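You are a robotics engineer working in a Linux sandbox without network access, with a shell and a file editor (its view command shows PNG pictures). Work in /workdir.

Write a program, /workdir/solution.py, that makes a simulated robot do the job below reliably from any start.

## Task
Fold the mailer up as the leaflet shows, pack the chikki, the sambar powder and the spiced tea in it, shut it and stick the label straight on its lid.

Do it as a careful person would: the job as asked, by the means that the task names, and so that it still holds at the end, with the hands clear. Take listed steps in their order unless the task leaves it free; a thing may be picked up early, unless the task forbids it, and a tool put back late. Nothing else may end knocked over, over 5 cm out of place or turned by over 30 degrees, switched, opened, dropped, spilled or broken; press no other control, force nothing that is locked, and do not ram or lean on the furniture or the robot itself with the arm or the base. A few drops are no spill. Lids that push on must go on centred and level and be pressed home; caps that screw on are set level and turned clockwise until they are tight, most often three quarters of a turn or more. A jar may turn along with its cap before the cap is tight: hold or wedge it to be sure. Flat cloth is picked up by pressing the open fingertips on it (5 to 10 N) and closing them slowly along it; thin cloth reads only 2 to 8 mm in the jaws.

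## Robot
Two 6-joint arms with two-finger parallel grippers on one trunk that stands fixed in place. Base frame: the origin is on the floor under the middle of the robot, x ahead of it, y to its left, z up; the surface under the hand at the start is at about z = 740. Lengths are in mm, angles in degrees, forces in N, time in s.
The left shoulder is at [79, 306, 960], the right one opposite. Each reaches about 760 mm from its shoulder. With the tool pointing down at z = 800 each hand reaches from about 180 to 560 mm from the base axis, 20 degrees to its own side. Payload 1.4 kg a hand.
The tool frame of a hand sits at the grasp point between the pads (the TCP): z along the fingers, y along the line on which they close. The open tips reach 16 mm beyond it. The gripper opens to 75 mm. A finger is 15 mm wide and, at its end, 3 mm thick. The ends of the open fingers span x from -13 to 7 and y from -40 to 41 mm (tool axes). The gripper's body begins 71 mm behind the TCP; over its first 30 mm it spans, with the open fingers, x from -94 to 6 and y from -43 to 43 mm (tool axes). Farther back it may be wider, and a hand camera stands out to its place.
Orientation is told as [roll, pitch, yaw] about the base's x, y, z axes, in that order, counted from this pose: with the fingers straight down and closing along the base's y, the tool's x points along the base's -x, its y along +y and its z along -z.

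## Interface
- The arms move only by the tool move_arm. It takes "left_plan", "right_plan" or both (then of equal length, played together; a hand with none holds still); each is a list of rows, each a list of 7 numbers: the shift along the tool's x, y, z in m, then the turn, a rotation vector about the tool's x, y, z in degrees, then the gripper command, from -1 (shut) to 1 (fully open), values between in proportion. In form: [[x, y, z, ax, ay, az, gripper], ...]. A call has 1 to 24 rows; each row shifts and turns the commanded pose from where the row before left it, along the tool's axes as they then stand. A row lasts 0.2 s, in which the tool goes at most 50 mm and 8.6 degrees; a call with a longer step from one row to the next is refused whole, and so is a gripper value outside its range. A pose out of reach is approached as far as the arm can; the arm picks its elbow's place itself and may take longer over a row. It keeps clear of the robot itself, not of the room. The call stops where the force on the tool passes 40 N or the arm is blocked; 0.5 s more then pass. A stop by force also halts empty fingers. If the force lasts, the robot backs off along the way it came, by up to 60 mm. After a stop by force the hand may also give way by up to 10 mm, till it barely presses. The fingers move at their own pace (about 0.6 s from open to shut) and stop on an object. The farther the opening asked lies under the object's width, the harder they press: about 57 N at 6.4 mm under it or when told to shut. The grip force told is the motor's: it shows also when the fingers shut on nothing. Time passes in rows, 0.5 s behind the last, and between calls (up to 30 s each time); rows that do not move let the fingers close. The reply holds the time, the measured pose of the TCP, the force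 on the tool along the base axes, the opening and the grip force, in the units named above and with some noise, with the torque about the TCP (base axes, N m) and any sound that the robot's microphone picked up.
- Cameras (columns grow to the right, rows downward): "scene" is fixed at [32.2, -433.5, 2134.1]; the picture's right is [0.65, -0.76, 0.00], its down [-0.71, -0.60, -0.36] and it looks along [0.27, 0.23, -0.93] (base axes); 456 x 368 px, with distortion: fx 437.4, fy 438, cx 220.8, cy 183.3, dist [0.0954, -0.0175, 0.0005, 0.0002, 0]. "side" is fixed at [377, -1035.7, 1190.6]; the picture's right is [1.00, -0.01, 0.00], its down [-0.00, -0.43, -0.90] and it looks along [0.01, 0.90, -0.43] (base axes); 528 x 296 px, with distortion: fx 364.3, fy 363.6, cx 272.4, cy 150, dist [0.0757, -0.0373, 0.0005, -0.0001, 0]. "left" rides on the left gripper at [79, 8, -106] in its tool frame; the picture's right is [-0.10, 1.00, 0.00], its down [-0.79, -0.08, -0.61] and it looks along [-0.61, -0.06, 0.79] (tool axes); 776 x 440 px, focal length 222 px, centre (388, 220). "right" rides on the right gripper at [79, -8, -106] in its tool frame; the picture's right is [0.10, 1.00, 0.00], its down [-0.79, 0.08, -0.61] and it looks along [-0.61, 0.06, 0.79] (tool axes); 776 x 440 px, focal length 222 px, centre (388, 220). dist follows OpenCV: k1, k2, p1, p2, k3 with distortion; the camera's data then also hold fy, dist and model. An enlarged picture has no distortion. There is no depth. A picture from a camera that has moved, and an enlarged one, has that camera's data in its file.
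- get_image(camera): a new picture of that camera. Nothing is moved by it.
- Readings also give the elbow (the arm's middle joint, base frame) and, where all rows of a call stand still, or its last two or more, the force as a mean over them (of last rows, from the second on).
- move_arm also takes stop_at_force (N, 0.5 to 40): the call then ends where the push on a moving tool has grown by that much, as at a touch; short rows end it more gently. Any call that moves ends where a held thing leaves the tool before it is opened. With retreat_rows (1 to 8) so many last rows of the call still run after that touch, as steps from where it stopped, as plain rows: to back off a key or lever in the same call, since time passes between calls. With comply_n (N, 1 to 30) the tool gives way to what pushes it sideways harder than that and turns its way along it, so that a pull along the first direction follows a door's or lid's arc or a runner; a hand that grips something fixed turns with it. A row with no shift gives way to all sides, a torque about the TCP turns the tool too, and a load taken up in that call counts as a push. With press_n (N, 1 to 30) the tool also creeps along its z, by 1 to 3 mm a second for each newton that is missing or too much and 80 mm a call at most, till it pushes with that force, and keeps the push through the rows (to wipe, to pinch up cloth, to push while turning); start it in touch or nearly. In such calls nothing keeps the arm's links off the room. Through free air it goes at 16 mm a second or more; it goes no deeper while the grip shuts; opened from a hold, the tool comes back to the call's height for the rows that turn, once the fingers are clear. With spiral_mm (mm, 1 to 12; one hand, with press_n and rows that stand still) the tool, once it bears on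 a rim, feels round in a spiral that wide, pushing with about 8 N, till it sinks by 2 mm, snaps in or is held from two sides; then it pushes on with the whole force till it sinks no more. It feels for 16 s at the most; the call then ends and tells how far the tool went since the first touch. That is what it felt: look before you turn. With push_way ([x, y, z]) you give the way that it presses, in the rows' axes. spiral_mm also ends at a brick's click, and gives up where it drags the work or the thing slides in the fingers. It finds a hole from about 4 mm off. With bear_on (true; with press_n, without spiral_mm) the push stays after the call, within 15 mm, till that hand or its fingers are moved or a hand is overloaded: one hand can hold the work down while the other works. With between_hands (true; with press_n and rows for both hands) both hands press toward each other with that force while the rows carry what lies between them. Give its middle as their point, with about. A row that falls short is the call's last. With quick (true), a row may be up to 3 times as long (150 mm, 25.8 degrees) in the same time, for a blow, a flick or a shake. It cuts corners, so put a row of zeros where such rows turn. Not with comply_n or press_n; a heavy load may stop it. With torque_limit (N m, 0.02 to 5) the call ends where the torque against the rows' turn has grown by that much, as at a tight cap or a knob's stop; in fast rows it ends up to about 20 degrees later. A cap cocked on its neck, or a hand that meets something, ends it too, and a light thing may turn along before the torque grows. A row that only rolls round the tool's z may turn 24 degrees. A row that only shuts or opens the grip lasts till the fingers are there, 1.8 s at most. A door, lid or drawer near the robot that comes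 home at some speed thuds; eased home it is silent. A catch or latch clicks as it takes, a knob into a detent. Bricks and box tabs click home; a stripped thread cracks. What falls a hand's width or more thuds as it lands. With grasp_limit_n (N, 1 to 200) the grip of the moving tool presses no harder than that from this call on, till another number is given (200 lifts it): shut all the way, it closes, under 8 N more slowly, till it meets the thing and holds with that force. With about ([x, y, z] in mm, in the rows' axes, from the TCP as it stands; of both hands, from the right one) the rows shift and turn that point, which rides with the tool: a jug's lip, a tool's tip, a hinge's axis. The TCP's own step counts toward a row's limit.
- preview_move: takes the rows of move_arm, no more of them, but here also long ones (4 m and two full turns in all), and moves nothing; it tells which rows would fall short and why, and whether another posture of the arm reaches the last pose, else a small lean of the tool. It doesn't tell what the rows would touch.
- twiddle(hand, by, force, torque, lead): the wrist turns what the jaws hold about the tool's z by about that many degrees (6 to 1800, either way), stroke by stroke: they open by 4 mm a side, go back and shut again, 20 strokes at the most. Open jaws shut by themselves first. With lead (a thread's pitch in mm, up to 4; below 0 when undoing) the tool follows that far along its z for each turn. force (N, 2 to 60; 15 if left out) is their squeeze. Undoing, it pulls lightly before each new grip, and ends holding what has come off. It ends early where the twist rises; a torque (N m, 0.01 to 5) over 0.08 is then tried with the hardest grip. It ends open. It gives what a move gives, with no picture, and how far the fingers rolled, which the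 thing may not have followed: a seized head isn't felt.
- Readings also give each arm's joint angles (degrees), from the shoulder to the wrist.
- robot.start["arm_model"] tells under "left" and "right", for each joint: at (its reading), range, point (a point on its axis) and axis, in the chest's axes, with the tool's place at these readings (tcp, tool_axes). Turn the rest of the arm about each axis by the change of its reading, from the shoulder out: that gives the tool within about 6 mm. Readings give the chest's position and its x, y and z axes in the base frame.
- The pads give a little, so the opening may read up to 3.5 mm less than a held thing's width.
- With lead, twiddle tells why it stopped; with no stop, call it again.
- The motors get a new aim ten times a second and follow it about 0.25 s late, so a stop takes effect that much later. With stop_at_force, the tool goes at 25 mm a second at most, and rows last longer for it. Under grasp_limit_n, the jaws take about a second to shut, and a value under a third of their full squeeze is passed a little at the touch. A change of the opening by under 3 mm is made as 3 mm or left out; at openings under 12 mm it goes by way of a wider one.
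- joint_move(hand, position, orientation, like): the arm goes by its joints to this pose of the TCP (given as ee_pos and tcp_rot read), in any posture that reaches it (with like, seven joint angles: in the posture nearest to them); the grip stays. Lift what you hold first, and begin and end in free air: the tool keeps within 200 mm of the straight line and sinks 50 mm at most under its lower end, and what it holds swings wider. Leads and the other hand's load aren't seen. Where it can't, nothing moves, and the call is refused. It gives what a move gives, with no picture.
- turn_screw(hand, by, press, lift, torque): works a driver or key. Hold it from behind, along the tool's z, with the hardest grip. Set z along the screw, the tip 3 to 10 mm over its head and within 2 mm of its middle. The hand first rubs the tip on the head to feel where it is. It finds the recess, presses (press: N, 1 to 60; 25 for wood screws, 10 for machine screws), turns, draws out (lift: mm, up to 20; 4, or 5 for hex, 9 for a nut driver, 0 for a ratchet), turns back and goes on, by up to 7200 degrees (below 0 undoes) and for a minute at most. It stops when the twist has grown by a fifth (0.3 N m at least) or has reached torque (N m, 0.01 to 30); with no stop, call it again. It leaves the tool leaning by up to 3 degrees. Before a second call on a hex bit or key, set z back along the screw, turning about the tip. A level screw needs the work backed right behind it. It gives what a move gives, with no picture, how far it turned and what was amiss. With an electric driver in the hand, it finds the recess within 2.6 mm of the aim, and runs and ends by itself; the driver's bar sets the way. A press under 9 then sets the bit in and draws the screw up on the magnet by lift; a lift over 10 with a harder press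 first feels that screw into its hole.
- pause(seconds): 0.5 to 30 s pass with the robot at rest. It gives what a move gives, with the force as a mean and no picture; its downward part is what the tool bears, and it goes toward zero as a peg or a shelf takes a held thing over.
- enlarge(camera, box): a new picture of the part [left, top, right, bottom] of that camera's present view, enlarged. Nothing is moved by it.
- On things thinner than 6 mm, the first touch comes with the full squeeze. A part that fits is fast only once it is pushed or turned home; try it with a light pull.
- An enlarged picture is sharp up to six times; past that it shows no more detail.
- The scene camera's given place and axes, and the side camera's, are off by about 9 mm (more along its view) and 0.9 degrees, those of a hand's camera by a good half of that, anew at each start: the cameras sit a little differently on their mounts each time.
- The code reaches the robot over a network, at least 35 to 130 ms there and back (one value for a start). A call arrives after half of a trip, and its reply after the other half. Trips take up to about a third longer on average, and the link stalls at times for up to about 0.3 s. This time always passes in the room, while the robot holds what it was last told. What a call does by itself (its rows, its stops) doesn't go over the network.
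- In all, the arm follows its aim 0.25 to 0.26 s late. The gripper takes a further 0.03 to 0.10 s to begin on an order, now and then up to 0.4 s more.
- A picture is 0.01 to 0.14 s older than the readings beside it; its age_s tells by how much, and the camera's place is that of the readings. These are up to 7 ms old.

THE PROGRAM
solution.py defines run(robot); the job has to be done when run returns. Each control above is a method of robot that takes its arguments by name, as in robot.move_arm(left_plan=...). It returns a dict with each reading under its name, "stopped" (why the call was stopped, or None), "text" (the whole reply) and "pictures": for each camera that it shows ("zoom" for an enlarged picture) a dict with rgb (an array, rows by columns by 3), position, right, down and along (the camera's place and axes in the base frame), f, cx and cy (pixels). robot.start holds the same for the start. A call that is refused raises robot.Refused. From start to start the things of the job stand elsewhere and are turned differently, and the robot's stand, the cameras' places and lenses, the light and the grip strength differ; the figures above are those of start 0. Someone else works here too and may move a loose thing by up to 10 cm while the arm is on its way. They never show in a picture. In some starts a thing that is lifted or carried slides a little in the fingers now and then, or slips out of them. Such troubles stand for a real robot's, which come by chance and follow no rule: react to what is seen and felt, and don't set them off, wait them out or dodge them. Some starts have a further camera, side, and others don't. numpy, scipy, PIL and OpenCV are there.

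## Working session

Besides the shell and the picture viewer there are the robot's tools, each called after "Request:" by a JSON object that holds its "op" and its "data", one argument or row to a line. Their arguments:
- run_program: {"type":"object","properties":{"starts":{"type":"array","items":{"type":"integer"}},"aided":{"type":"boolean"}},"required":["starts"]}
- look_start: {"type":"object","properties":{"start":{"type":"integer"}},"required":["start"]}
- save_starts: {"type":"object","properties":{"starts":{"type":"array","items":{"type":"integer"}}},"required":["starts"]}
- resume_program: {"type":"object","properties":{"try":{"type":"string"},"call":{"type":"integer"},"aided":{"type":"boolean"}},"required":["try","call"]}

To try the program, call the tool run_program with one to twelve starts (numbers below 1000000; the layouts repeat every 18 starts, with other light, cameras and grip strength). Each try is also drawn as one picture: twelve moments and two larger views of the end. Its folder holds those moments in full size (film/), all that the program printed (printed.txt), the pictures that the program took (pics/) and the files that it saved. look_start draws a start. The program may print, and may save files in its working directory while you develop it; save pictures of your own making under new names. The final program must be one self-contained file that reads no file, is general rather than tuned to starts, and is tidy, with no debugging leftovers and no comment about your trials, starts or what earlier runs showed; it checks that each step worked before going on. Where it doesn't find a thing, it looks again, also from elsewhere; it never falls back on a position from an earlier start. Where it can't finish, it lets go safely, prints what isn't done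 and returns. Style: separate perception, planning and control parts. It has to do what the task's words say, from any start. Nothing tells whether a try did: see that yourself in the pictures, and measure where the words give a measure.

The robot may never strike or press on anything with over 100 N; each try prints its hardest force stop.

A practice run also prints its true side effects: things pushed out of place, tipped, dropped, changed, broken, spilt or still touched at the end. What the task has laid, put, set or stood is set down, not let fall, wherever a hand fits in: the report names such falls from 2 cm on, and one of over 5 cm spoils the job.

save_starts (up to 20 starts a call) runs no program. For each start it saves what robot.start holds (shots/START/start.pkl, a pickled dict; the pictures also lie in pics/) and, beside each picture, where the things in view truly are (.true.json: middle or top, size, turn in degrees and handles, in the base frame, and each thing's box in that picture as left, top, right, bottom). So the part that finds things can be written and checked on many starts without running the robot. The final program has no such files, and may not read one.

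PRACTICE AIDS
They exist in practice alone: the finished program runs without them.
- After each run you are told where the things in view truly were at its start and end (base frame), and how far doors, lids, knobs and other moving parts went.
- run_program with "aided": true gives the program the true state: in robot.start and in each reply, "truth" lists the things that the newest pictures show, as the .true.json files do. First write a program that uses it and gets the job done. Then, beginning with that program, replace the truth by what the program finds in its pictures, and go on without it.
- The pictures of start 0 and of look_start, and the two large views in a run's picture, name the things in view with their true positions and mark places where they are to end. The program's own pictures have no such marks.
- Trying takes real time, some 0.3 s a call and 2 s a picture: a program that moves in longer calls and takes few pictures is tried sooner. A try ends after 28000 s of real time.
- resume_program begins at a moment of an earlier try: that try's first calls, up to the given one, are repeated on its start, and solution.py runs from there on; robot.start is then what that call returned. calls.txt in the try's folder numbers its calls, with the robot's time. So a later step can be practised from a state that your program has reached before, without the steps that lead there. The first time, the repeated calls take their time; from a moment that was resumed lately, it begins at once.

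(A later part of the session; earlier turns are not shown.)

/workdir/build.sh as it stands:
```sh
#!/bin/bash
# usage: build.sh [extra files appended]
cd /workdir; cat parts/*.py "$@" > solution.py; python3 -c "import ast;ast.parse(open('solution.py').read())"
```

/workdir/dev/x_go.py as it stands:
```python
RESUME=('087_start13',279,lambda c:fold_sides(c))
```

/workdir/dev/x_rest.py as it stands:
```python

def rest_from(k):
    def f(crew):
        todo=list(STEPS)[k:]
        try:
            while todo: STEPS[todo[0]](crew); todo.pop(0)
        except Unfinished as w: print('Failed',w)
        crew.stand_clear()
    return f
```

```bash
cd /workdir && cat parts/60_things* parts/64_lid*
```

```text
# ============================================================================
# Control: finding things, moving cartons, and bringing the mailer to its place
# ============================================================================

def survey(crew):
    """Finds the mailer and the other things, from further views as long as one is missing."""
    scene, shots, missing = crew.scene, [], ["mailer"]
    for view in VIEWS:
        new = crew.overview(*view)
        if "mailer" in missing and not scene.seek_mailer(new, np.r_[-180:180:4], 350):
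            continue
        for shot in new if shots else ():
            scene.fit(shot)
        shots += new
        missing = scene.find_things(shots, CARTONS) if len(shots) > 2 else ["things"]
        if not missing:
            break
    require(not missing, "not found: " + ", ".join(missing))
    for hand in crew.hands:
        calibrate(crew, hand)
    scene.find_things(shots, CARTONS)
    scene.surveyed = True


def calibrate(crew, hand):
    """Looks at the blank from several postures, from which the arm's own errors come out."""
    foot, shots = hand.linkage.foot * (1, 1, 0), []
    toward = crew.frame[:3, 3] * (1, 1, 0) - foot
    spot = foot + unit(toward) * min(np.linalg.norm(toward), 420) + EZ * crew.frame[2, 3]
    for height, pitch, lean, turn in ((55, 0, 0, 0), (80, 0, -25, -90), (80, -25, 15, -30)):
        rotation = (rot(EZ * (heading(toward) + 45 * hand.sign)) @ rot(EY * pitch) @ rot(EX * lean * hand.sign)
                    @ rot(EZ * turn * hand.sign))
        crew.swing(hand, crew.local(Aim(spot + EZ * height, rotation @ FINGERS_DOWN, 75)))
        crew.scene.look(hand)
        shots.append(crew.scene.shot)
    crew.scene.learn_fingertips(hand, shots)
    crew.park(hand)


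def seek_carton(crew, name):
    """Finds a carton that has been dropped or moved."""
    for view in VIEWS:
        if crew.scene.find_carton([shot.colours() for shot in crew.overview(*view)], name, tumbled=True):
            return
    raise Unfinished(f"finding the {name}")


def pick_up(crew, name, targets):
    """targets: a function that gives, for a hand, the poses in the mailer's frame where it may set the carton down."""
    scene = crew.scene
    for _ in range(3):
        block = scene.cartons[name]
        ways = [Carry(hand, crew.angles, block.size, crew.local(block.frame), targets(hand)) for hand in crew.hands]
        ease, carry = best_of(ways, crew.frame, scene.blocks(but=name))
        require(ease > -0.5, "no hand reaches it")
        hand = carry.hand
        crew.release(crew.other(hand))
        crew.make_way(crew.other(hand), carry.sweep(crew.frame))
        crew.swing(hand, carry.take(carry.source, 55).but(gap=75))
        scene.look(hand)
        if not scene.sharpen_carton(name):
            seek_carton(crew, name)
        elif remoteness(block.frame, scene.cartons[name].frame) < 40:
            break
    else:
        raise Trouble("it keeps moving")
    source = crew.local(scene.cartons[name].frame)
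    crew.go(hand, carry.take(source, 28), gain=0.8)
    crew.go(hand, carry.take(source), gain=0.5, step=15)
    del scene.cartons[name]
    crew.grip(hand, carry.take(source).but(gap=0), block.size[1] - 8, rows=6, grasp_limit_n=28)
    hand.load, crew.carry = carry.load(), carry
    crew.go(hand, *[carry.take(source, up).but(gap=0) for up in (10, 60)])


def set_down(crew, in_box):
    carry, hand = crew.carry, crew.carry.hand
    crew.swing(hand, carry.put(0, 95 if in_box else 55))
    if in_box:
        crew.look(hand)
        crew.go(hand, carry.put(0, 70), gain=0.8)
    require(hand.gap > carry.size[1] - 8, "it has slipped out")
    crew.go(hand, carry.put(0, 28), gain=0.8, step=20)
    crew.go(hand, carry.put(0), step=8, may_stop=True)
    hand.load, free = None, crew.here(hand).but(gap=hand.gap + 6)
    crew.go(hand, *[free] * 4, free.backed(18), step=8, may_stop=True)
    crew.go(hand, free.backed(30), free.but(gap=free.gap - 10).backed(60), free.backed(100), grasp_limit_n=200)


def move_carton(crew, name, targets, in_box=False):
    """Carries a carton to a target, from wherever it is now, and sees where it has come to lie."""
    scene = crew.scene
    try:
        if crew.carry is None:
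            if name not in scene.cartons:
                return seek_carton(crew, name)
            pick_up(crew, name, targets)
        hand, target = crew.carry.hand, crew.carry.variant[4]
        set_down(crew, in_box)
    finally:
        if crew.carry and (crew.carry.hand.load is None or crew.carry.hand.gap < crew.carry.size[1] - 8):
            crew.carry.hand.load = crew.carry = None
    scene.expect({}, 0)
    scene.look(hand)
    if not scene.find_carton([scene.shot.colours()], name, (crew.frame @ target)[:3, 3]):
        seek_carton(crew, name)


def clear_ground(crew, frames, balls):
    """Moves aside the cartons that lie where the mailer is to go, or the arms."""
    scene, ground = crew.scene, crew.scene.ground
    free = needed_ground(ground, frames, crew.angles, np.concatenate([balls, crew.needed]))
    for name in [name for name in CARTONS if name not in {*scene.packed, *crew.immovable}]:
        def clear():
            block = scene.cartons.get(name)
            return block and free[tuple(ground.cell(apply(block.frame, CORNERS * block.size)).T)].min() > 0

        def spots(hand):
            return [crew.local(spot) for spot in spare_spots(ground, free, hand, scene.blocks(but=name))]

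        crew.ensure(f"moving the {name} aside", clear, lambda: move_carton(crew, name, spots), 4,
                    lambda: crew.carry is None)
        if not clear():
            crew.immovable.add(name)


def shove(crew, nudges):
    """Both hands push the flat blank along by its notches."""
    move = nudges[0].move
    for nudge_ in nudges:
        crew.swing(nudge_.hand, nudge_.aim(0, 16, 50))
    before = crew.frame.copy()
    for hand in crew.hands:
        crew.look(hand)
    require(remoteness(before, crew.frame) < 25, "the mailer has moved")
    for each in nudges:
        crew.go(each.hand, each.aim(0, 16, 10), gain=0.8)
    crew.together({each.hand: [each.aim(0, 16), each.aim(0, 16).pressing(3)] for each in nudges}, step=10)
    parts, ways = np.linspace(0, 1, 2 + int(remoteness(np.eye(4), move) / 10)), {}
    for each in nudges:
        aims = [each.aim(0, 16)] + [each.aim(part) for part in parts]
        ahead = [unit(b.place - a.place + 1e-6) for a, b in zip(aims, aims[1:])]
        ways[each.hand] = [aim.but(push=1.5 * way - 3 * EZ) for aim, way in zip(aims, ahead + ahead[-1:])]
    try:
        crew.together(ways)
        crew.together({each.hand: [each.aim(1, 0, 2), each.aim(1, 4, 12), each.aim(1, 4, 70)] for each in nudges})
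    finally:
        crew.scene.place_mailer(crew.frame @ move, 12, 4)
    for hand in crew.hands:
        crew.look(hand)


def drag(crew, grip, goal):
    """One hand pulls the mailer along by a wall."""
    hand, base = grip.hand, crew.angles["base"]
    crew.engage(grip)
    crew.take_hold(grip, 1)
    aim, move = crew.here(hand).pressing(1), crew.local(goal)
    for parts in (np.linspace(0, 1, 6)[1:], [1]):
        crew.go(hand, *[aim.into(blend(np.eye(4), move, part)) for part in parts], step=15, gain=vec(0.8, 0.8, 0))
    crew.scene.place_mailer(goal, 6, 2)
    crew.release(hand)
    crew.scene.expect({name: crew.before[name] for name in ("base", "front")}, 3 + abs(base) / 4)
    crew.look(hand)


def bring_nearer(crew):
    """Gets the mailer nearer to its place, in the way that its present shape allows."""
    scene, goal = crew.scene, crew.place
    way = [blend(crew.frame, goal, part) for part in np.linspace(0, 1, 6)]
    if crew.angles["front"] < 60:
        nudges = plan_shove(crew.hands, crew.frame, goal, scene.ground, scene.fixed())
        require(nudges, "there is no way to shove it")
        way += [crew.frame @ blend(np.eye(4), nudges[0].move, part) for part in (0.5, 1)]
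        before = crew.frame.copy()
        clear_ground(crew, way, np.concatenate([each.sweep(crew.frame) for each in nudges]))
        require(remoteness(before, crew.frame) < 25, "the mailer has moved")
        shove(crew, nudges)
    else:
        grips = [WallGrip(hand, crew.angles) for hand in crew.hands if rolled(crew.angles, -hand.sign)]
        grips = grips or [Straddle(hand, crew.angles) for hand in crew.hands]
        grip = max(grips, key=lambda each: min(each.choose(frame, scene.fixed()) for frame in (goal, crew.frame)))
        clear_ground(crew, way, grip.sweep(crew.frame))
        drag(crew, grip, goal)


def move_for(crew, steps, bearable):
    """Brings the mailer to where some steps have room, and clears the cartons out of their way."""
    scene = crew.scene
    crew.place = choose_place(steps, crew.frame.copy(), crew.angles, scene.ground, scene.fixed(), crew.depth, bearable)
    sweeps = [best_of(each, crew.place, scene.fixed())[1].sweep(crew.place) for each in steps]
    crew.needed = np.concatenate(sweeps + [crew.needed] * (len(steps) == 1))
    crew.ensure("bringing the mailer within reach", lambda: remoteness(crew.frame, crew.place) < 22,
                lambda: bring_nearer(crew), 4, lambda: True)
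    clear_ground(crew, [crew.frame], crew.needed)


def make_room(crew, *manoeuvres):
    """Of manoeuvres with the same end, the one with most room, once the mailer lies where there is enough."""
    move_for(crew, [manoeuvres], 0.45)
    return best_of(manoeuvres, crew.frame, crew.scene.blocks())[1]


# ============================================================================
# Control: closing the lid and labelling it
# ============================================================================

def wall_holder(crew, hand):
    side = -hand.sign
    return Press(hand, crew.angles, [(side * 95.5, y, WALL_TOP) for y in (0, -20, -40)], walls(side))


def load_holder(crew, hand):
    """A hand bears on the carton in the middle of the box, out of the way of the wings."""
    block = min(crew.scene.packed.values(), key=lambda each: abs(each.frame[0, 3]))
    top = apply(block.frame, EZ * block.size[2]) * (1, 0, 1)
    return Press(hand, crew.angles, [top + (-hand.sign * x, y, 0) for x in (0, 12) for y in (-15, 0)], ["base"])


def fold_on_lid(crew, fold, holder, hold):
    """Folds a wing or the flap, or only stands the lid up."""
    hand, angles = fold.hand, crew.angles
    crew.engage(fold, holder, 15)

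    def ready(gap, out=0):
        return fold.aim(angles["lid"], angles[fold.name], gap, out)

    crew.approach(hand, lambda: ready(34, 42))
    crew.go(hand, ready(34, 35), gain=0.8)
    crew.go(hand, ready(34), gain=0.5, step=20)
    crew.grip(hand, ready(0), rows=3)
    way, (lid, rest) = fold.way(), fold.end()
    for part in (way[0:3], way[2:5], way[4:7]):
        shapes = [shape for a, b in zip(part, part[1:]) for shape in np.linspace(a, b, 5)[1:]]
        crew.go(hand, *[fold.aim(*shape) for shape in shapes], gain=0.3, turn=7)
    require(hand.gap > 1, "the card has slipped out")
    crew.wait(hold)
    crew.go(hand, *[fold.aim(*shape) for shape in np.linspace(way[-1], (fold.leave, rest), 9)[1:]], turn=7)
    crew.wait(3)
    crew.insist(hand, fold.aim(lid, rest), *[fold.aim(lid, rest, 34)] * 3, fold.aim(lid, rest, 34, 40))
    crew.inspect(hand, {fold.name: rest, "lid": lid}, 7)


def raise_lid(crew):
    fold = make_room(crew, *[LidRaise(hand, crew.angles) for hand in crew.hands])
    fold_on_lid(crew, fold, wall_holder(crew, crew.other(fold.hand)), 0.5)


def fold_wing(crew, hand):
    fold = make_room(crew, LidFold(hand, crew.angles, ("wing", -hand.sign)))
    fold_on_lid(crew, fold, load_holder(crew, crew.other(hand)), 2)


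def fold_flap(crew):
    fold_on_lid(crew, make_room(crew, LidFold(crew.right, crew.angles, "flap")), wall_holder(crew, crew.left), 3)


def roll_wing(crew, hand):
    roll = crew.engage(make_room(crew, WingRoll(hand, crew.angles)), load_holder(crew, crew.other(hand)), 15)
    crew.approach(hand, lambda: roll.ready(35))
    crew.go(hand, roll.ready(), gain=0.8)
    lid, stops = crew.angles["lid"], [crew.angles[roll.wing]] + roll.way() + [roll.TOP]
    for a, b in zip(stops, stops[1:]):
        crew.go(hand, *[roll.aim(roll.shape(angle, lid)) for angle in np.linspace(a, b, 4)[1:]], gain=0.6, step=8)
    crew.wait(4)
    free = roll.aim(roll.shape(88, lid), load=0)
    crew.ease_off(hand, roll.aim(roll.shape(roll.TOP, lid)), roll.aim(roll.shape(135, lid), load=0.5),
                  roll.aim(roll.shape(120, lid), load=0, gap=60), step=15)
    crew.go(hand, free, free.moved((roll.side * 50, 0, 20)), step=15)
    crew.inspect(hand, {roll.wing: 91}, 6, crew.short_of({roll.wing: 91}))


def shut_lid(crew):
    hand = crew.right
    shut = crew.engage(make_room(crew, Shut(hand, crew.angles)), wall_holder(crew, crew.left), 15)
    crew.approach(hand, lambda: shut.ready(25))
    crew.go(hand, shut.ready(10), gain=0.8)
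    for aim, _ in shut.way():
        crew.go(hand, aim, gain=0.4, step=5)
    crew.go(hand, shut.press(80, 85, 1.4), gain=0.5, step=8)
    crew.go(hand, shut.press(90, 95, 1.4), shut.press(90, 95, 3), step=4)
    crew.wait(4)
    crew.go(hand, shut.press(90, 95, 0), shut.press(90, 95, 0, 70))
    crew.release(crew.left)
    crew.scene.expect({"flap": 92}, 3, 4)
    crew.inspect(hand, {"lid": 88}, 6, crew.short_of({"lid": 88}))


def label_presser(crew, hand, y):
    stances = [stance(90 + hand.sign * turn, -hand.sign * lean, -15) for turn in (45, 70, 90) for lean in (15, 25)]
    return Press(hand, crew.angles, [apply(LABEL_ON_LID, (0, y, 0))], ["lid", "flap"], stances)


def take_label(crew):
    """Pinches the label's free end and peels it off the feeder; gives the manoeuvre."""
    scene = crew.scene

    def source():
        return crew.local(scene.feeder @ LABEL_ON_FEEDER)

    _, stick = best_of([Stick(hand, crew.angles, source()) for hand in crew.hands], crew.frame, scene.blocks())
    hand, pin = stick.hand, label_presser(crew, crew.other(stick.hand), 28)
    crew.choose(pin)
    crew.engage(stick, other_arm=pin.sweep(crew.frame))
    crew.approach(hand, lambda: stick.grip(40, 35, 10).into(source()))
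    label, share = scene.find_label(scene.feeder @ LABEL_ON_FEEDER)
    require(share > 0.3, "the label isn't on its feeder")
    label = crew.local(label)
    crew.go(hand, stick.grip(26, 25).into(label), gain=0.8)
    crew.go(hand, stick.grip(26).into(label), gain=0.8, step=10)
    crew.go(hand, *[stick.grip(0).into(label)] * 5)
    hand.load = stick.load()
    crew.go(hand, *[stick.grip(0, 0, up).moved(EY * y).into(label) for up, y in ((10, 1), (25, 5), (45, 12), (70, 12))],
            step=5)
    return stick


def lay_label(crew, stick):
    """Lowers the label from its far end on; the other hand pins that end while the fingers slide off the near one."""
    hand, other = stick.hand, crew.other(stick.hand)
    pin = label_presser(crew, other, 28)
    crew.choose(pin, np.array([hand.balls_at(stick.lay(up).into(crew.frame)) for up in (20, 12)]))
    crew.swing(other, pin.aim().moved((-other.sign * 20, 17, 50)).but(gap=75))
    crew.look(other)
    crew.swing(hand, stick.lay(58).moved(EZ * 25), make_way=False)
    for up in (12, 6):
        crew.go(hand, stick.lay(58).moved(EZ * up), gain=0.8)
    for up in (54, 45, 32, 20):
        crew.go(hand, stick.lay(up), gain=0.5, step=4)
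    for up in (35, 10):
        crew.go(other, pin.aim().moved(EZ * up), gain=0.8)
    crew.go(other, pin.aim(), pin.aim().pressing(8), step=4)
    other.hold, hand.load = pin, None
    crew.go(hand, stick.lay(12), *[stick.lay(12, 12)] * 4)
    crew.go(hand, stick.lay(12, 12, 20), step=3)
    crew.go(hand, stick.lay(12, 12, 50), step=6)
    crew.park(hand)


def smooth_label(crew, hand):
    """Presses the label on, from its far end to its near one."""
    for y in (0, -20, -36):
        aim = label_presser(crew, hand, y)
        crew.choose(aim)
        aim = aim.aim()
        crew.go(hand, crew.here(hand), crew.here(hand).moved(EZ * 14), aim.moved(EZ * 14), step=12)
        crew.go(hand, aim, aim.pressing(8), step=4)
    crew.release(hand)


def stick_label(crew):
    stick = take_label(crew)
    lay_label(crew, stick)
    smooth_label(crew, crew.other(stick.hand))
    crew.scene.expect({}, 0)
    crew.approach(stick.hand, lambda: Aim((0, -20, WALL_TOP + 60), stance(-90), 75))
    label, share = crew.scene.find_label(crew.frame @ LABEL_ON_LID, 10, 12)
    crew.scene.label = crew.local(label) if share > 0.4 else None
```

```bash
cd /workdir && cat parts/44_man*
```

```text
# ============================================================================
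# Planning: the manoeuvres that hold the mailer
# ============================================================================

WALL_X, WALL_TOP = 94.8, 66.0


def strip(side):
    return [("outer", side), ("top", side), ("inner", side)]


def ears(side):
    return [("front ear", side), ("back ear", side)]


def walls(side):
    return ["front"] + strip(side) + ears(side)


class Press(Manoeuvre):
    """Fingertips bear on one of some spots."""

    working, leeway = 12, 40

    def __init__(self, hand, angles, spots, touched, stances=STANCES, gap=0):
        super().__init__(hand, angles)
        self.spots, self.touched, self.stances, self.gap = np.array(spots, float), touched, stances, gap

    def variants(self):
        return itertools.product(self.spots, self.stances)

    def cost(self):
        return 0.5 * (1 + self.variant[1][2, 2])

    def aim(self):
        return touch(*self.variant, gap=self.gap)

    def stages(self):
        aim = Aim(self.variant[0] + EZ * 4, self.variant[1], self.gap, (0, 0, 14))
        return [(aim, changes) for changes in self.changes]


class Straddle(Manoeuvre):
    """Pinches the standing front wall down to its foot, where it holds the base against the lid's pull."""

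    touched, working, leeway = ("table", "base", "front"), 75, 130

    def variants(self):
        return (22, 15, 30)

    def cost(self):
        return abs(self.variant - 22) / 30

    def aim(self, y, up, gap, force=0):
        rotation = stance(90 - 90 * self.side, self.side * self.variant)
        place = vec(-15 * self.side, y, CARD) + rotation[:, 2] * up / rotation[2, 2]
        return Aim(place, rotation, gap, (7, 0, 16), -EZ * force)

    def stages(self):
        return [(self.aim(-45, 40, 75), {}), (self.aim(-59, 0, 3), {"base": 0})]


class EarGrip(Manoeuvre):
    """Pinches a folded ear, by which its wall can be set upright."""

    working = 100
    UPRIGHT = 87.5  # a side wall's top lands on a wall that leans in, and on the ear of one that leans far out

    def __init__(self, hand, angles, name):
        super().__init__(hand, angles)
        self.name, self.wall, self.touched = name, PANELS[name].parent, [name]

    def variants(self):
        return itertools.product(range(-30, 50, 5), SIDES)

    def cost(self):
        return abs(self.variant[0]) / 200

    def aim(self, gap, out=0, changes=()):
        """The fingers point down along the ear, slanting toward its crease."""
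        (slant, flip, *_), (side, end) = self.variant, np.sign(PANELS[self.name].crease[:2])
        spot, way = (side * (133 + max(slant, 0) / 8), end * 94.5), heading((-side * sind(slant), -end * cosd(slant)))
        return pinch(self.name, spot, way, flip, {**self.angles, **dict(changes)}, gap, out)

    def stages(self):
        upright = {self.wall: 90}
        return [(self.aim(22, 30), {}), (self.aim(22), {}), (self.aim(3, 0, upright), upright)]


class WallGrip(Manoeuvre):
    """Pinches a finished side wall from above, to hold the box or to drag it."""

    working = 40

    def __init__(self, hand, angles):
        super().__init__(hand, angles)
        self.touched = walls(self.side)

    def variants(self):
        return itertools.product((15, 5, 25, -5), (-12, -25))

    def cost(self):
        return abs(self.variant[0] - 15) / 100 + abs(self.variant[1] + 12) / 200

    def aim(self, gap, out=0):
        pitch, y = self.variant
        rotation = stance(-90, 0, pitch)
        return Aim(vec(self.side * WALL_X, y, 40) - rotation[:, 2] * out, rotation, gap)

    def stages(self):
        return [(self.aim(32, 32), {}), (self.aim(32), {})]


# ============================================================================
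# Planning: the manoeuvres that fold the walls
# ============================================================================

class Lever(Manoeuvre):
    """Starts a flat panel: one fingertip pins its crease, the other squeezes its edge, and the hand tips over."""

    touched = ["table"] + NAMES
    # how far from the mailer's middle line, the panel's width there, how far to tip, the pull toward the crease, seconds held
    PLANS = {"inner": ((0,), 61.4, 40, 6, 2), "front": ((50, 78), 62.3, 38, 7, 2), "back": ((112,), 61, 45, 7, 4)}

    def __init__(self, hand, angles, name):
        super().__init__(hand, angles)
        self.name, self.panel = name, PANELS[name]
        self.spots, width, self.top, self.pull, self.hold = self.PLANS.get(name) or self.PLANS[name[0]]
        self.inset, self.span = 1 if name == "back" else 2, width - 3
        self.rest = -2.4  # the tilt with one fingertip on the card and the other barely on the table

    def variants(self):
        return itertools.product(SIDES, self.spots, (0, -15, 15))

    def cost(self):
        return abs(self.variant[2]) / 30 + (self.variant[1] - self.spots[0]) / 200

    def aim(self, tilt, width, gap, force=0, up=0, pinning=1.0, pull=0):
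        """width: between the fingertips; pinning: the share of the force that is shifted to the one on the crease."""
        panel, (flip, spot, lean) = self.panel, self.variant
        upright = rot(panel.out * lean) @ tool_axes(-EZ, -panel.out * flip)
        corner = -7.5 * np.sign(upright[2, 0]) * bool(lean)
        pin = panel.crease + EX * self.side * spot + panel.out * self.inset + EZ * (CARD / 2 + up)
        pin += panel.axis * (upright[:, 0] @ panel.axis) * corner
        aim = Aim(pin, rot(panel.axis * (tilt + self.rest)) @ upright, gap, (corner, flip * width / 2, 16),
                  -EZ * force - panel.out * pull)
        return aim.on_point((corner, flip * width / 2 * pinning, 16))

    def stages(self):
        return [(self.aim(tilt, self.span, self.span), {self.name: tilt}) for tilt in (0, self.top)]


class PushOver(Manoeuvre):
    """Folds the started front wall: a finger's pad drives its edge, then the fingertip its face."""

    touched, working = ("table", "front"), 70
    WIDTH, TOP = 62.3, 149

    def variants(self):
        return itertools.product((30, 20, 40), (10, 15))

    def cost(self):
        return abs(self.variant[0] - 30) / 50 + (self.variant[1] - 10) / 25

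    def aim(self, angle, over, drive=0, load=1.0, out=0, up=0):
        """over: how far the fingertip reaches past the edge; drive: the push along the panel."""
        panel, rotation = PANELS["front"], stance(0, *self.variant)
        bent, pointing = panel.bend(angle), rotation[:, 2]
        outward, normal, slant = bent[:3, :3] @ panel.out, bent[:3, 2], unit(pointing * (0, 1, 1))
        edge = apply(bent, panel.crease + EX * 15 + panel.out * self.WIDTH - EZ * CARD / 2)
        if slant @ normal < 0:
            tip, lever = edge + pointing * over / (pointing @ slant), self.WIDTH
        else:
            tip, lever = edge - outward * over, self.WIDTH - over
        gap = np.interp(angle, (45, 100), (75, 25))
        ears = 0.5 * max(angle - 136, 0)  # from there on they bear on the side walls
        push = normal * load * (moment(max(angle, 11), 190) / lever + ears) - outward * drive
        aim = Aim(tip + panel.out * out + EZ * up, rotation, gap, (5, -np.sign(rotation[1, 1]) * gap / 2, 16), push)
        return aim.into(placed("base", self.angles))

    def stages(self):
        return [(self.aim(angle, over), {"front": angle}) for angle, over in ((14, 15), (70, 16), (self.TOP, 18))]


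class LiftBack(Manoeuvre):
    """Folds the back wall by the lid, which is pinched at its wing."""

    working, FOLD = 100, 35
    # for each of three grips the back, lid and wing angles that it leads through
    LIFTS = [[(45, -10, 35), (76, -20, 35)], [(82, -21, 35), (108, -30, 35)],
             [(100, -32, 30), (122, -44, 30), (138, -51, 30)]]
    END = (82, -27, 0)

    def __init__(self, hand, angles):
        super().__init__(hand, angles)
        self.wing = "wing", self.side
        self.touched = [self.wing, "lid"]
        self.lifts = [lift for lift in self.LIFTS if spring_back(lift[-1][0]) > angles["back"] + 5] or self.LIFTS[-1:]

    def variants(self):
        """The fingers' slant on the wing in each lift; the wrist needs more of it as the wall comes up."""
        return itertools.product(*[(0, -10, 10), (10, 20), (32, 24, 38)][-len(self.lifts):])

    def cost(self):
        return (abs(self.variant[0]) + abs(self.variant[-1] - 32)) / 100

    def shape(self, back, lid, wing):
        return {"back": back, "lid": lid, self.wing: wing}

    def aim(self, shape, slant, gap=0, load=1.0, out=0):
        side, angles = self.side, self.shape(*shape)
        aim = pinch(self.wing, (side * 105, 170), 90 + side * (90 + slant), side, angles, gap, out)
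        _, along, normal = placed("back", angles)[:3, :3].T
        across = (moment(shape[0], 190) - moment(shape[1], 174)) / 62.7 + 0.4
        return aim.but(push=load * (across * normal - 4 * along))

    def ready(self, out=0):
        """The open fingers round the wing as it lies."""
        lid, slant = placed("lid", self.angles)[:3, :3], self.variant[0]
        aim = self.aim((self.angles["back"], self.angles["lid"], self.FOLD), slant, 32, 0)
        return aim.moved(lid @ vec(self.side * cosd(slant) * out, sind(slant) * out,
                                   (self.angles[self.wing] - self.FOLD) / 5.5))

    def stages(self):
        moments = [(lift[end], slant) for slant, lift in zip(self.variant, self.lifts) for end in (0, -1)]
        return [(self.ready(48), {})] + [(self.aim(shape, slant, 3), self.shape(*shape))
                                         for shape, slant in moments + [(self.END, self.variant[-1])]]


class EarFold(EarGrip):
    """Folds an ear in, pinched by its faces, as far as the hand has room to."""

    def variants(self):
        return itertools.product(range(-10, 66, 5), SIDES, (144, 122))

    def cost(self):
        return (144 - self.variant[2]) / 60

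    def start(self):
        """The angle that the shutting fingers turn the ear to; the more they slant, the nearer the wing is."""
        return max(self.angles[self.name], 0) + 12 + max(self.variant[0], 0) / 4

    def ready(self, gap, out=0):
        ahead = {self.name: self.start()}
        return self.aim(gap, out, ahead).moved(self.aim(0).place - self.aim(0, 0, ahead).place)

    def shape(self, angle):
        return {self.name: angle, self.wall: min(self.angles[self.wall], 84)}

    def stages(self):
        shapes = [self.shape(angle) for angle in (45, 65, 85, 105, 122, 133, 144)
                  if self.start() < angle <= self.variant[2]]
        return [(self.ready(26, out), {}) for out in (35, 0)] + [(self.aim(3, 0, each), each) for each in shapes]


def strip_shape(side, outer, rest, lead=0):
    """The angles of a side strip whose two further creases are bent by so much in all."""
    return dict(zip(strip(side), (outer, (rest - lead) / 2, (rest + lead) / 2)))


class Scoop(Manoeuvre):
    """Raises an outer side wall: a finger slides under the started strip, and the jaws take it up by its end."""

    WAY, END = [(12, 28), (30, 24), (60, 20), (90, 18)], (52, 16)  # the outer crease, and the two others together

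    def __init__(self, hand, angles):
        super().__init__(hand, angles)
        self.touched = strip(self.side) + ["table"]

    def variants(self):
        return range(-20, 25, 5)

    def under(self, x, z):
        rotation = stance(-90, 0, self.variant)
        rotation = rot(EY * self.side * 52) @ rotation
        return Aim((self.side * x, 0, z), rotation, 30, (0, np.sign(rotation[0, 1] * self.side) * 18, 16))

    def shape(self, outer, rest):
        return strip_shape(self.side, outer, rest, 14)

    def aim(self, shape, gap=0, out=0):
        rotation = rot(EY * self.side * (90 - sum(shape.values()))) @ stance(-90, 0, self.variant)
        return Aim(apply(placed(("inner", self.side), shape), (self.side * (217 + out), 0, CARD / 2)), rotation, gap)

    def stages(self):
        shapes = [self.shape(*each) for each in self.WAY]
        return [(self.under(x, 4), {}) for x in (245, 220)] + [(self.aim(each, 3), each) for each in shapes]


class Roll(Manoeuvre):
    """Rolls an inner wall over the ears and down into the box, between one finger within and one without."""

    working = 80
    # how far the two inner creases are bent together, the hand's lean, the outer wall's angle
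    WAY = [(40, 35, 70), (55, 32, 80), (73, 27, 87), (93, 22, 87), (113, 14, 87), (132, 6, 88), (151, 0, 89),
           (165, 0, 90), (180, 0, 90)]

    def __init__(self, hand, angles):
        super().__init__(hand, angles)
        self.touched = strip(self.side) + ears(self.side)

    def variants(self):
        return range(-10, 25, 5)

    def cost(self):
        return abs(self.variant - 10) / 100

    def aim(self, rest, lean, outer, load=1.0, off=0):
        side, shape = self.side, strip_shape(self.side, outer, rest)
        inner, rotation = placed(("inner", side), shape), rot(EY * side * lean) @ stance(-90, 0, self.variant)
        tip, finger, gap = apply(inner, (side * 214, -8, -off)), -np.sign(rotation[0, 1] * side), 60
        if rest > 83:
            top, across = apply(placed(("outer", side), shape), (side * 161.2, -8, 0)), -finger * rotation[:, 1]
            gap = max((top - tip) @ across, (side * 99.7 - tip[0]) / across[0]) + np.interp(rest, (83, 113), (10, 0))
            gap = np.clip(gap + off / 2, 0, 72)
        push = inner[:3, 2] * moment(rest / 2, 112) / 46 * (np.interp(rest, (93, 132), (1, 0)), 1, 1)
        push -= (side * np.interp(rest, (55, 93, 132), (0, 1.5, 0)), 0, np.interp(rest, (93, 132, 165), (0, 2, 0)))
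        return Aim(tip, rotation, gap, (0, finger * (gap / 2 + np.interp(rest, (65, 123), (3.5, 0))), 16), push * load)

    def now(self):
        outer, top, inner = (self.angles[name] for name in strip(self.side))
        return min(top + inner, 145), outer

    def lean(self, rest, outer):
        """A wall that has sprung out after rolling is hooked, and needs more lean till it stands again."""
        return min(np.interp(rest, *np.array([(20, 38, 0)] + self.WAY).T[:2]) + (87 - outer) * step(rest, 50, 80), 50)

    def ready(self, off):
        rest, outer = self.now()
        return self.aim(rest, self.lean(rest, outer), outer, 0, off)

    def way(self):
        rest, outer = self.now()
        upright = [(rest - 6, self.lean(rest, each), each, 0) for each in np.linspace(outer, 89, 5)[1:]]
        return upright * bool(rest > 60) + [each for each in self.WAY if each[0] > rest + 5]

    def stages(self):
        """The back wall is held upright meanwhile."""
        way = [(self.aim(*each), {**strip_shape(self.side, each[2], each[0]), "back": 91}) for each in self.way()]
        return [(self.ready(0), {})] + way


# ============================================================================
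# Planning: the manoeuvres that close the lid
# ============================================================================

class LidFold(Manoeuvre):
    """Folds a wing or the flap, pinched by its faces; the lid is swayed to where the arm has room."""

    working = 100

    def __init__(self, hand, angles, name):
        super().__init__(hand, angles)
        self.name, self.touched, side = name, [name], self.side
        if name == "flap":
            self.spots, self.ways = [(side * x, 272) for x in (0, 30, 55)], [-90 - side * a for a in range(0, 51, 10)]
            self.top, self.lids, self.leave = 118, (-40, -30, -20, -5), 14
        else:
            self.spots, self.ways = [(side * 122, 197), (side * 120, 180)], [-90 - side * a for a in range(0, 81, 10)]
            self.top, self.lids, self.leave = 110, (-25, -15, -5, 5), 17

    def variants(self):
        return itertools.product(self.spots, self.ways, SIDES, self.lids, self.lids)

    def cost(self):
        early, late = self.variant[3:]
        return (abs(early - self.angles["lid"]) + abs(late - early)) / 200

    def aim(self, lid, angle, gap=0, out=0):
        return pinch(self.name, *self.variant[:3], {**self.angles, "lid": lid, self.name: angle}, gap, out)

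    def way(self):
        """The lid's angle and the panel's, from now till the panel is bent farthest."""
        lid, angle = self.angles["lid"], self.angles[self.name]
        return [(np.interp(part, (0, 0.35, 1), (lid, *self.variant[3:])), angle + (self.top - angle) * part)
                for part in np.linspace(0, 1, 7)]

    def end(self):
        return self.leave - 14, max(spring_back(self.top), self.angles[self.name])

    def stages(self):
        way = self.way()
        moments = [(*way[0], 34, 42)] + [(*each, 3, 0) for each in way[::2]] + [(*self.end(), 34, 38)]
        return [(self.aim(*each), {"lid": each[0], self.name: each[1]}) for each in moments]


class LidRaise(LidFold):
    """Only stands the lid up, by a wing that stays as it is."""

    def __init__(self, hand, angles):
        super().__init__(hand, angles, ("wing", -hand.sign))
        self.ways = [-90 - self.side * slant for slant in range(30, 111, 10)]
        self.top, self.lids = angles[self.name], (0,)


class WingRoll(Manoeuvre):
    """Bends a wing on toward the lid's inside, between one fingertip on it and one on the lid's back."""

    working, TOP = 60, 159

    def __init__(self, hand, angles):
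        super().__init__(hand, angles)
        self.wing = "wing", self.side
        self.touched = [self.wing, "lid"]

    def variants(self):
        return itertools.product(range(10, 50, 5), (-20, -10, 0, 10, 20), SIDES)

    def way(self):
        return [angle for angle in (20, 45, 70, 90, 110, 125, 140) if angle > self.angles[self.wing] + 5] + [self.TOP]

    def shape(self, angle, lid):
        """lid: its angle at rest, from which the push on the wing sways it a little."""
        return {"lid": lid + np.interp(angle, (0, 45, 90, 125), (0, 5, 2, 0)), self.wing: angle}

    def aim(self, shape, off=0, load=1.0, gap=None):
        (slant, lean, flip), side, angle = self.variant, self.side, shape[self.wing]
        lid, wing = (placed(name, {**self.angles, **shape}) for name in ("lid", self.wing))
        pointing = (-side * cosd(slant) * cosd(lean), -sind(slant), -cosd(slant) * sind(lean))
        rotation, normal = lid[:3, :3] @ tool_axes(pointing, EZ * flip * side), lid[:3, 2]
        tip, closing = apply(wing, (side * 128, 193.7, -off)), rotation[:, 1] @ normal
        if gap is None:
            gap = min(75, (tip - lid[:3, 3]) @ normal / abs(closing) + np.interp(angle, (90, 120, 138), (75, 14, 0)))
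        push = wing[:3, 2] * 170 * np.radians(np.clip(angle, 0, 0.365 * angle + 6.7)) / 41 * load
        push -= normal * (push @ normal) * np.interp(angle, (115, 138), (0, 1))
        across = gap / 2 + np.interp(angle, (0, 40, 70, 120), (6, 3.5, 3, 0))
        return Aim(tip, rotation, gap, (np.interp(angle, (20, 60), (0, 4)), np.sign(closing) * across, 16), push)

    def ready(self, out=0):
        return self.aim({self.wing: self.angles[self.wing]}, 12, 0).moved(EX * self.side * out)

    def stages(self):
        shapes = [self.shape(angle, self.angles["lid"]) for angle in self.way()]
        return [(self.ready(), {})] + [(self.aim(each), each) for each in shapes]


class Shut(Manoeuvre):
    """Brings the lid down with one fingertip on its back, while the other keeps the flap aimed into the box."""

    touched, working = ("flap", "lid", "front"), 70
    # the lid's angle, the flap's, where the fingertip is on the flap, the hand's pitch
    WAY = [(14, 104, 43, 5), (28, 104, 43, 8), (42, 106, 43, 10), (52, 113, 43, 12), (58, 113, 42, 12),
           (64, 113, 39, 12), (71, 109, 32, 12)]

    def variants(self):
        return itertools.product((0, -15 * self.side), (0, 10 * self.side, 20 * self.side), (0, 180))

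    def clip(self, lid, flap, reach, pitch, slack=0, off=0, load=1.0):
        """slack: how far the finger at the lid's back stays off it."""
        (x, lean, camera), shape, rest = self.variant, {"back": 90, "lid": lid, "flap": flap}, self.angles["flap"]
        lid_frame, flap_frame, rotation = placed("lid", shape), placed("flap", shape), stance(camera, lean, pitch)
        normal, hinge = lid_frame[:3, 2], vec(x, 59, 64.2)
        finger = np.sign(rotation[:, 1] @ normal)
        tip, across = apply(flap_frame, (x, 236.6 + reach, -off)), finger * rotation[:, 1]
        gap = min(75, (tip - lid_frame[:3, 3]) @ normal / (across @ normal) + slack)
        on_flap = flap_frame[:3, 2] * 290 * np.clip((flap - rest) / (0.6 * rest + 11), 0, 1) / reach
        missing = np.interp(lid, (0, 12), (0, 300)) - cross(tip - hinge, on_flap)[0]
        on_lid = max(missing / cross(tip - across * gap - hinge, normal)[0], 0) * np.interp(slack, (0, 14), (1, 0))
        on = (0, finger * (gap / 2 + np.interp(flap, (70, 130), (2.5, 0))), 16)
        return Aim(tip, rotation, gap, on, load * (on_flap + normal * on_lid) * (1, 0.15, 0.8))

    def ready(self, off):
        return self.clip(self.angles["lid"], self.angles["flap"], 43, 5, 50, off, 0)

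    def way(self):
        """Aims, each with the lid's and the flap's angle, till the flap is within the front wall."""
        lid = self.angles["lid"]
        moments = [(lid + 3, max(85, self.angles["flap"]), 43, 2, 40), (max(lid, 6), 100, 43, 3, 8)]
        moments += [each for each in self.WAY if each[0] > min(lid, 45)]
        return [(self.clip(*each), {"lid": each[0], "flap": each[1]}) for each in moments]

    def press(self, lid, along, load, off=0):
        """One fingertip on the lid's back, so far from its hinge."""
        (x, lean, camera), frame = self.variant, placed("lid", {"back": 90, "lid": lid})
        rotation = stance(camera, lean, np.interp(lid, (70, 90), (15, 0)))
        return Aim(apply(frame, (x, 121.7 + along, -off)), rotation, 75, (0, np.sign(rotation[1, 1]) * 39, 16),
                   frame[:3, 2] * load * 355 / along)

    def stages(self):
        return [(self.ready(14), {})] + self.way() + [(self.press(90, 95, 0), {"lid": 90, "flap": 92})]


# ============================================================================
# Planning: the manoeuvres with the cartons and the label
# ============================================================================

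BERTHS = {"sambar powder": (-54, 10), "chikki": (57, -10), "spiced tea": (3, 0)}  # x in the box, the hand's lean
LABEL_ON_LID = pose((10, 0, WALL_TOP))


def berths(name, size, packed):
    """The poses at which a carton is let go in the box, on top of any that is in its way there.

    Beside a wall it is tipped, to give the hand room.
    """
    x, lean = BERTHS[name]
    foot = np.mgrid[-2:3, -2:3, :1].reshape(3, -1).T * size[[1, 0, 2]] / 4.5 + (x, 0, 10)
    level = CARD + 1 + max((block.size[2] for block in packed if block.distance(foot).min() < 0), default=0)
    tipped = turned(vec(x + np.sign(lean) * size[1] / 2, 0, level), EY * lean)
    return [tipped @ pose((x, 2, level), rot(EZ * yaw)) for yaw in (90, -90)]


class Carry(Manoeuvre):
    """Takes a carton by its long sides from where it lies to one of some poses."""

    touched, working = ["table", "base"] + walls(1) + walls(-1), 75

    def __init__(self, hand, angles, size, source, targets):
        super().__init__(hand, angles)
        self.size, self.source, self.targets = size, source, targets

    def variants(self):
        return itertools.product(range(-40, 41, 10), (0, -10, 10), (0, 180), (25, 13), self.targets)

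    def cost(self):
        pitch, lean, _, slack, _ = self.variant
        return abs(pitch) / 200 + abs(lean) / 25 + (25 - slack) / 40

    def grip(self, gap, up=0):
        """In the carton's frame; the fingers' lowest corner stays clear of the table."""
        pitch, lean, turn = self.variant[:3]
        rotation = rot(EX * lean) @ rot(EY * pitch) @ rot(EZ * turn) @ FINGERS_DOWN
        return Aim((0, 0, max(7 + abs(lean) / 3, self.size[2] - 20) + abs(pitch) / 20 + up), rotation, gap)

    def load(self):
        return apply(inverse(self.grip(0).tcp), np.mgrid[-3:4, -3:4:3, :1].reshape(3, -1).T * self.size / 6)

    def take(self, source, up=0):
        return self.grip(min(self.size[1] + self.variant[3], 75), up).into(source)

    def put(self, gap, up=0):
        return self.grip(gap).into(self.variant[4]).moved(EZ * up)

    def stages(self):
        return [(self.take(self.source, up), {}) for up in (0, 50)] + [
            (self.put(self.size[1] + 5, up), {}) for up in (0, 80)]


class Stick(Manoeuvre):
    """Takes the label by its free end, and lays it on the lid from its far end on."""

    touched, working = (("thing", 0), "lid", "front", "flap"), 28

    def __init__(self, hand, angles, source):
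        """The feeder is the first of the blocks."""
        super().__init__(hand, angles)
        self.source = source

    def variants(self):
        return itertools.product(range(-60, 76, 15), (15, 25, 35, 45), SIDES)

    def cost(self):
        return abs(self.variant[0]) / 300 + abs(self.variant[1] - 25) / 100

    def grip(self, gap, out=0, up=0):
        """In the label's frame."""
        slant, pitch, flip = self.variant
        spot = vec(np.interp(slant, (-45, 45), (-16, 16)), -33, up)
        return Aim(spot, rot(EX * -pitch) @ tool_axes((-sind(slant), cosd(slant), 0), EZ * flip), gap).backed(out)

    def load(self):
        """The label droops from the fingers."""
        points = [(x, y, -0.6 * (y + 33)) for x in (-30, 0, 30) for y in (-20, 10, 35)]
        return apply(inverse(self.grip(0).tcp), points)

    def lay(self, up, gap=0, out=0):
        """With the fingers so high, the label's far end meets the lid where it is to lie."""
        short = 78 - np.sqrt(78 ** 2 - up ** 2) + 0.02 * up
        return self.grip(gap, out, up).moved(EY * short).into(LABEL_ON_LID)

    def stages(self):
        return [(self.grip(26, out).into(self.source), {}) for out in (30, 0)] + [(self.lay(up, 2), {}) for up in (58, 12)]
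```

```bash
cd /workdir && cp -r parts parts_v6 && echo "RESUME=('087_start13',279,rest_from(3))" > dev/x_go.py; ./build.sh dev/log.py dev/x_rest.py dev/x_go.py
```

```text
(no output)
```

Request:
{"op": "resume_program", "data": {
  "try": "087_start13",
  "call": 279,
  "aided": true
}}

```text
start 13: the program ran to its end; ended at 1177 s after 329 calls; force stops 0; side effects: parcel label is still touched; picture: runs/091_start13/film.png
truly, at the start (base frame, mm): mailer middle [480.0, 123.0, 741.0], turned -80.0 degrees; chikki middle [467.0, -385.0, 749.0], turned -79.0 degrees; mailer inside top [484.0, 123.0, 743.0], turned -80.0 degrees; sambar powder middle [532.0, 389.0, 751.0], turned 172.0 degrees; spiced tea middle [414.0, -177.0, 751.0], turned 25.0 degrees; label middle [672.0, -214.0, 815.0], turned -94.0 degrees; mailer right front ear middle [413.0, -12.0, 741.0], turned to -0.0 degrees (shut 90.0, open 0.0); mailer left inner wall middle [446.0, 319.0, 741.0], turned to 0.0 degrees (shut 90.0, open 0.0); mailer right inner wall middle [514.0, -74.0, 741.0], turned to 0.0 degrees (shut 90.0, open 0.0); mailer right wall top middle [508.0, -40.0, 741.0], turned to 0.0 degrees (shut 90.0, open 0.0); mailer left wall top middle [452.0, 285.0, 741.0], turned to 0.0 degrees (shut 90.0, open 0.0); mailer right outer wall middle [502.0, -5.0, 741.0], turned to -0.0 degrees (shut 90.0, open 0.0); mailer front wall middle [391.0, 107.0, 741.0], turned to 0.0 degrees (shut 90.0, open 0.0); mailer left front ear middle [372.0, 227.0, 741.0], turned to -0.0 degrees (shut 90.0, open 0.0); mailer left outer wall middle [458.0, 251.0, 741.0], turned to -0.0 degrees (shut 90.0, open 0.0); mailer left back ear middle [547.0, 257.0, 741.0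], turned to 0.0 degrees (shut 90.0, open 0.0)
truly, at the end (base frame, mm): mailer middle [368.0, 12.0, 741.0], turned -92.0 degrees; chikki middle [367.0, -47.0, 752.0], turned -2.0 degrees; sambar powder middle [376.0, 68.0, 754.0], turned 176.0 degrees; spiced tea middle [373.0, 6.0, 754.0], turned -3.0 degrees; label middle [338.0, -208.0, 849.0], turned -90.0 degrees; mailer left wall top middle [372.0, 108.0, 804.0], turned to 92.9 degrees (shut 90.0, open 0.0); mailer right wall top middle [364.0, -83.0, 805.0], turned to 78.7 degrees (shut 90.0, open 0.0); mailer left outer wall middle [372.0, 111.0, 773.0], turned to 89.6 degrees (shut 90.0, open 0.0); mailer left front ear middle [339.0, 109.0, 772.0], turned to 89.5 degrees (shut 90.0, open 0.0); mailer left inner wall middle [372.0, 104.0, 773.0], turned to 86.5 degrees (shut 90.0, open 0.0); mailer right outer wall middle [364.0, -86.0, 773.0], turned to 89.7 degrees (shut 90.0, open 0.0); mailer left lid wing middle [372.0, 98.0, 779.0], turned to 92.2 degrees (shut 90.0, open 0.0); mailer right inner wall middle [364.0, -79.0, 775.0], turned to 100.5 degrees (shut 90.0, open 0.0); mailer right lid wing middle [365.0, -74.0, 779.0], turned to 91.6 degrees (shut 90.0, open 0.0); mailer right back ear middle [396.0, -84.0, 771.0], turned to 89.5 degrees (shut 90.0, open 0.0); mailer right front ear middle [331.0, -81.0, 772.0], turned to 89.5 degrees (shut 90.0, open 0.0)
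truly, parts that move: mailer right front ear turns from 90 (shut) to 0 (open) degrees: -0 at the start, -0 to 90.1 on the way, 89.5 at the end; mailer left inner wall turns from 90 (shut) to 0 (open) degrees: 0 at the start, 0 to 108.4 on the way, 86.5 at the end; mailer right inner wall turns from 90 (shut) to 0 (open) degrees: 0 at the start, 0 to 110.6 on the way, 100.5 at the end; mailer right wall top turns from 90 (shut) to 0 (open) degrees: 0 at the start, -0.2 to 93.4 on the way, 78.7 at the end; mailer left wall top turns from 90 (shut) to 0 (open) degrees: 0 at the start, -0.5 to 98.9 on the way, 92.9 at the end; mailer right outer wall turns from 90 (shut) to 0 (open) degrees: -0 at the start, -0 to 90.4 on the way, 89.7 at the end; mailer front wall turns from 90 (shut) to 0 (open) degrees: 0 at the start, 0 to 89.7 on the way, 89.2 at the end; mailer left front ear turns from 90 (shut) to 0 (open) degrees: -0 at the start, -0 to 90 on the way, 89.5 at the end
```

```bash
cd /workdir; cat dev/l.sh; cat runs/091_start13/printed.txt | tail -20; grep '!!!\|END\|CRASH\|==' runs/091_start13/log.txt | cut -c1-220
```

```text
#!/bin/bash
# l.sh run start : compact log
grep -v "TEXT stopped" runs/$1_start$2/log.txt | sed 's/the commanded pose is now.*//; s/(the readings are.*//; s/  */ /g; s/\[ /[/g; s/ \]/]/g' | cut -c1-${W:-170}
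== #279 t546 cpu1 roll_side R
== #308 t588 cpu3 raise_side L
== #329 t620 cpu4 roll_side L
== #356 t659 cpu17 drag WallGrip 
== #367 t683 cpu18 pick_up sambar powder 
== #374 t696 cpu19 set_down 
!!! #375 packing the sambar powder: stopped in row 4 (left hand): the held thing left the tool; the commanded pose is now the measured one
== #379 t705 cpu21 seek_carton sambar powder
== #383 t714 cpu22 pick_up sambar powder 
== #390 t730 cpu23 set_down 
!!! #391 packing the sambar powder: stopped in row 4 (left hand): the held thing left the tool; the commanded pose is now the measured one
== #395 t738 cpu25 seek_carton sambar powder
== #399 t748 cpu26 pick_up sambar powder 
== #406 t763 cpu27 set_down 
== #414 t776 cpu28 pick_up chikki 
== #421 t793 cpu29 set_down 
== #429 t807 cpu31 pick_up spiced tea 
== #435 t818 cpu32 set_down 
== #443 t832 cpu33 seek_carton spiced tea
== #447 t839 cpu34 fold_on_lid LidRaise Press 
== #464 t874 cpu40 fold_on_lid LidFold Press 
== #483 t913 cpu44 roll_wing R
== #503 t953 cpu51 fold_on_lid LidFold Press 
== #523 t1001 cpu57 roll_wing L
== #543 t1042 cpu64 fold_on_lid LidFold Press 
== #561 t1085 cpu70 shut_lid
== #584 t1131 cpu74 stick_label
== #584 t1131 cpu74 take_label
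== #591 t1148 cpu75 lay_label Stick
!!! #595 sticking the label on: the arm doesn't get to its aim
== #599 t1161 cpu80 stick_label
== #599 t1161 cpu80 take_label
!!! #602 sticking the label on: the label isn't on its feeder
!!! #606 Failed sticking the label on
END #608 t1177 cpu83 E(374 0 -94) T(368 12 -92 t0) front=90/89 back=91/91 lid=92/91 flap=91/88 fe+=89/90 be+=89/90 w+=92/92 o+=82/90 t+=90/79 i+=97/100 fe-=89/90 be-=89/90 w-=94/92 o-=81/90 t-=90/93 i-=98/86 label T(339 
```

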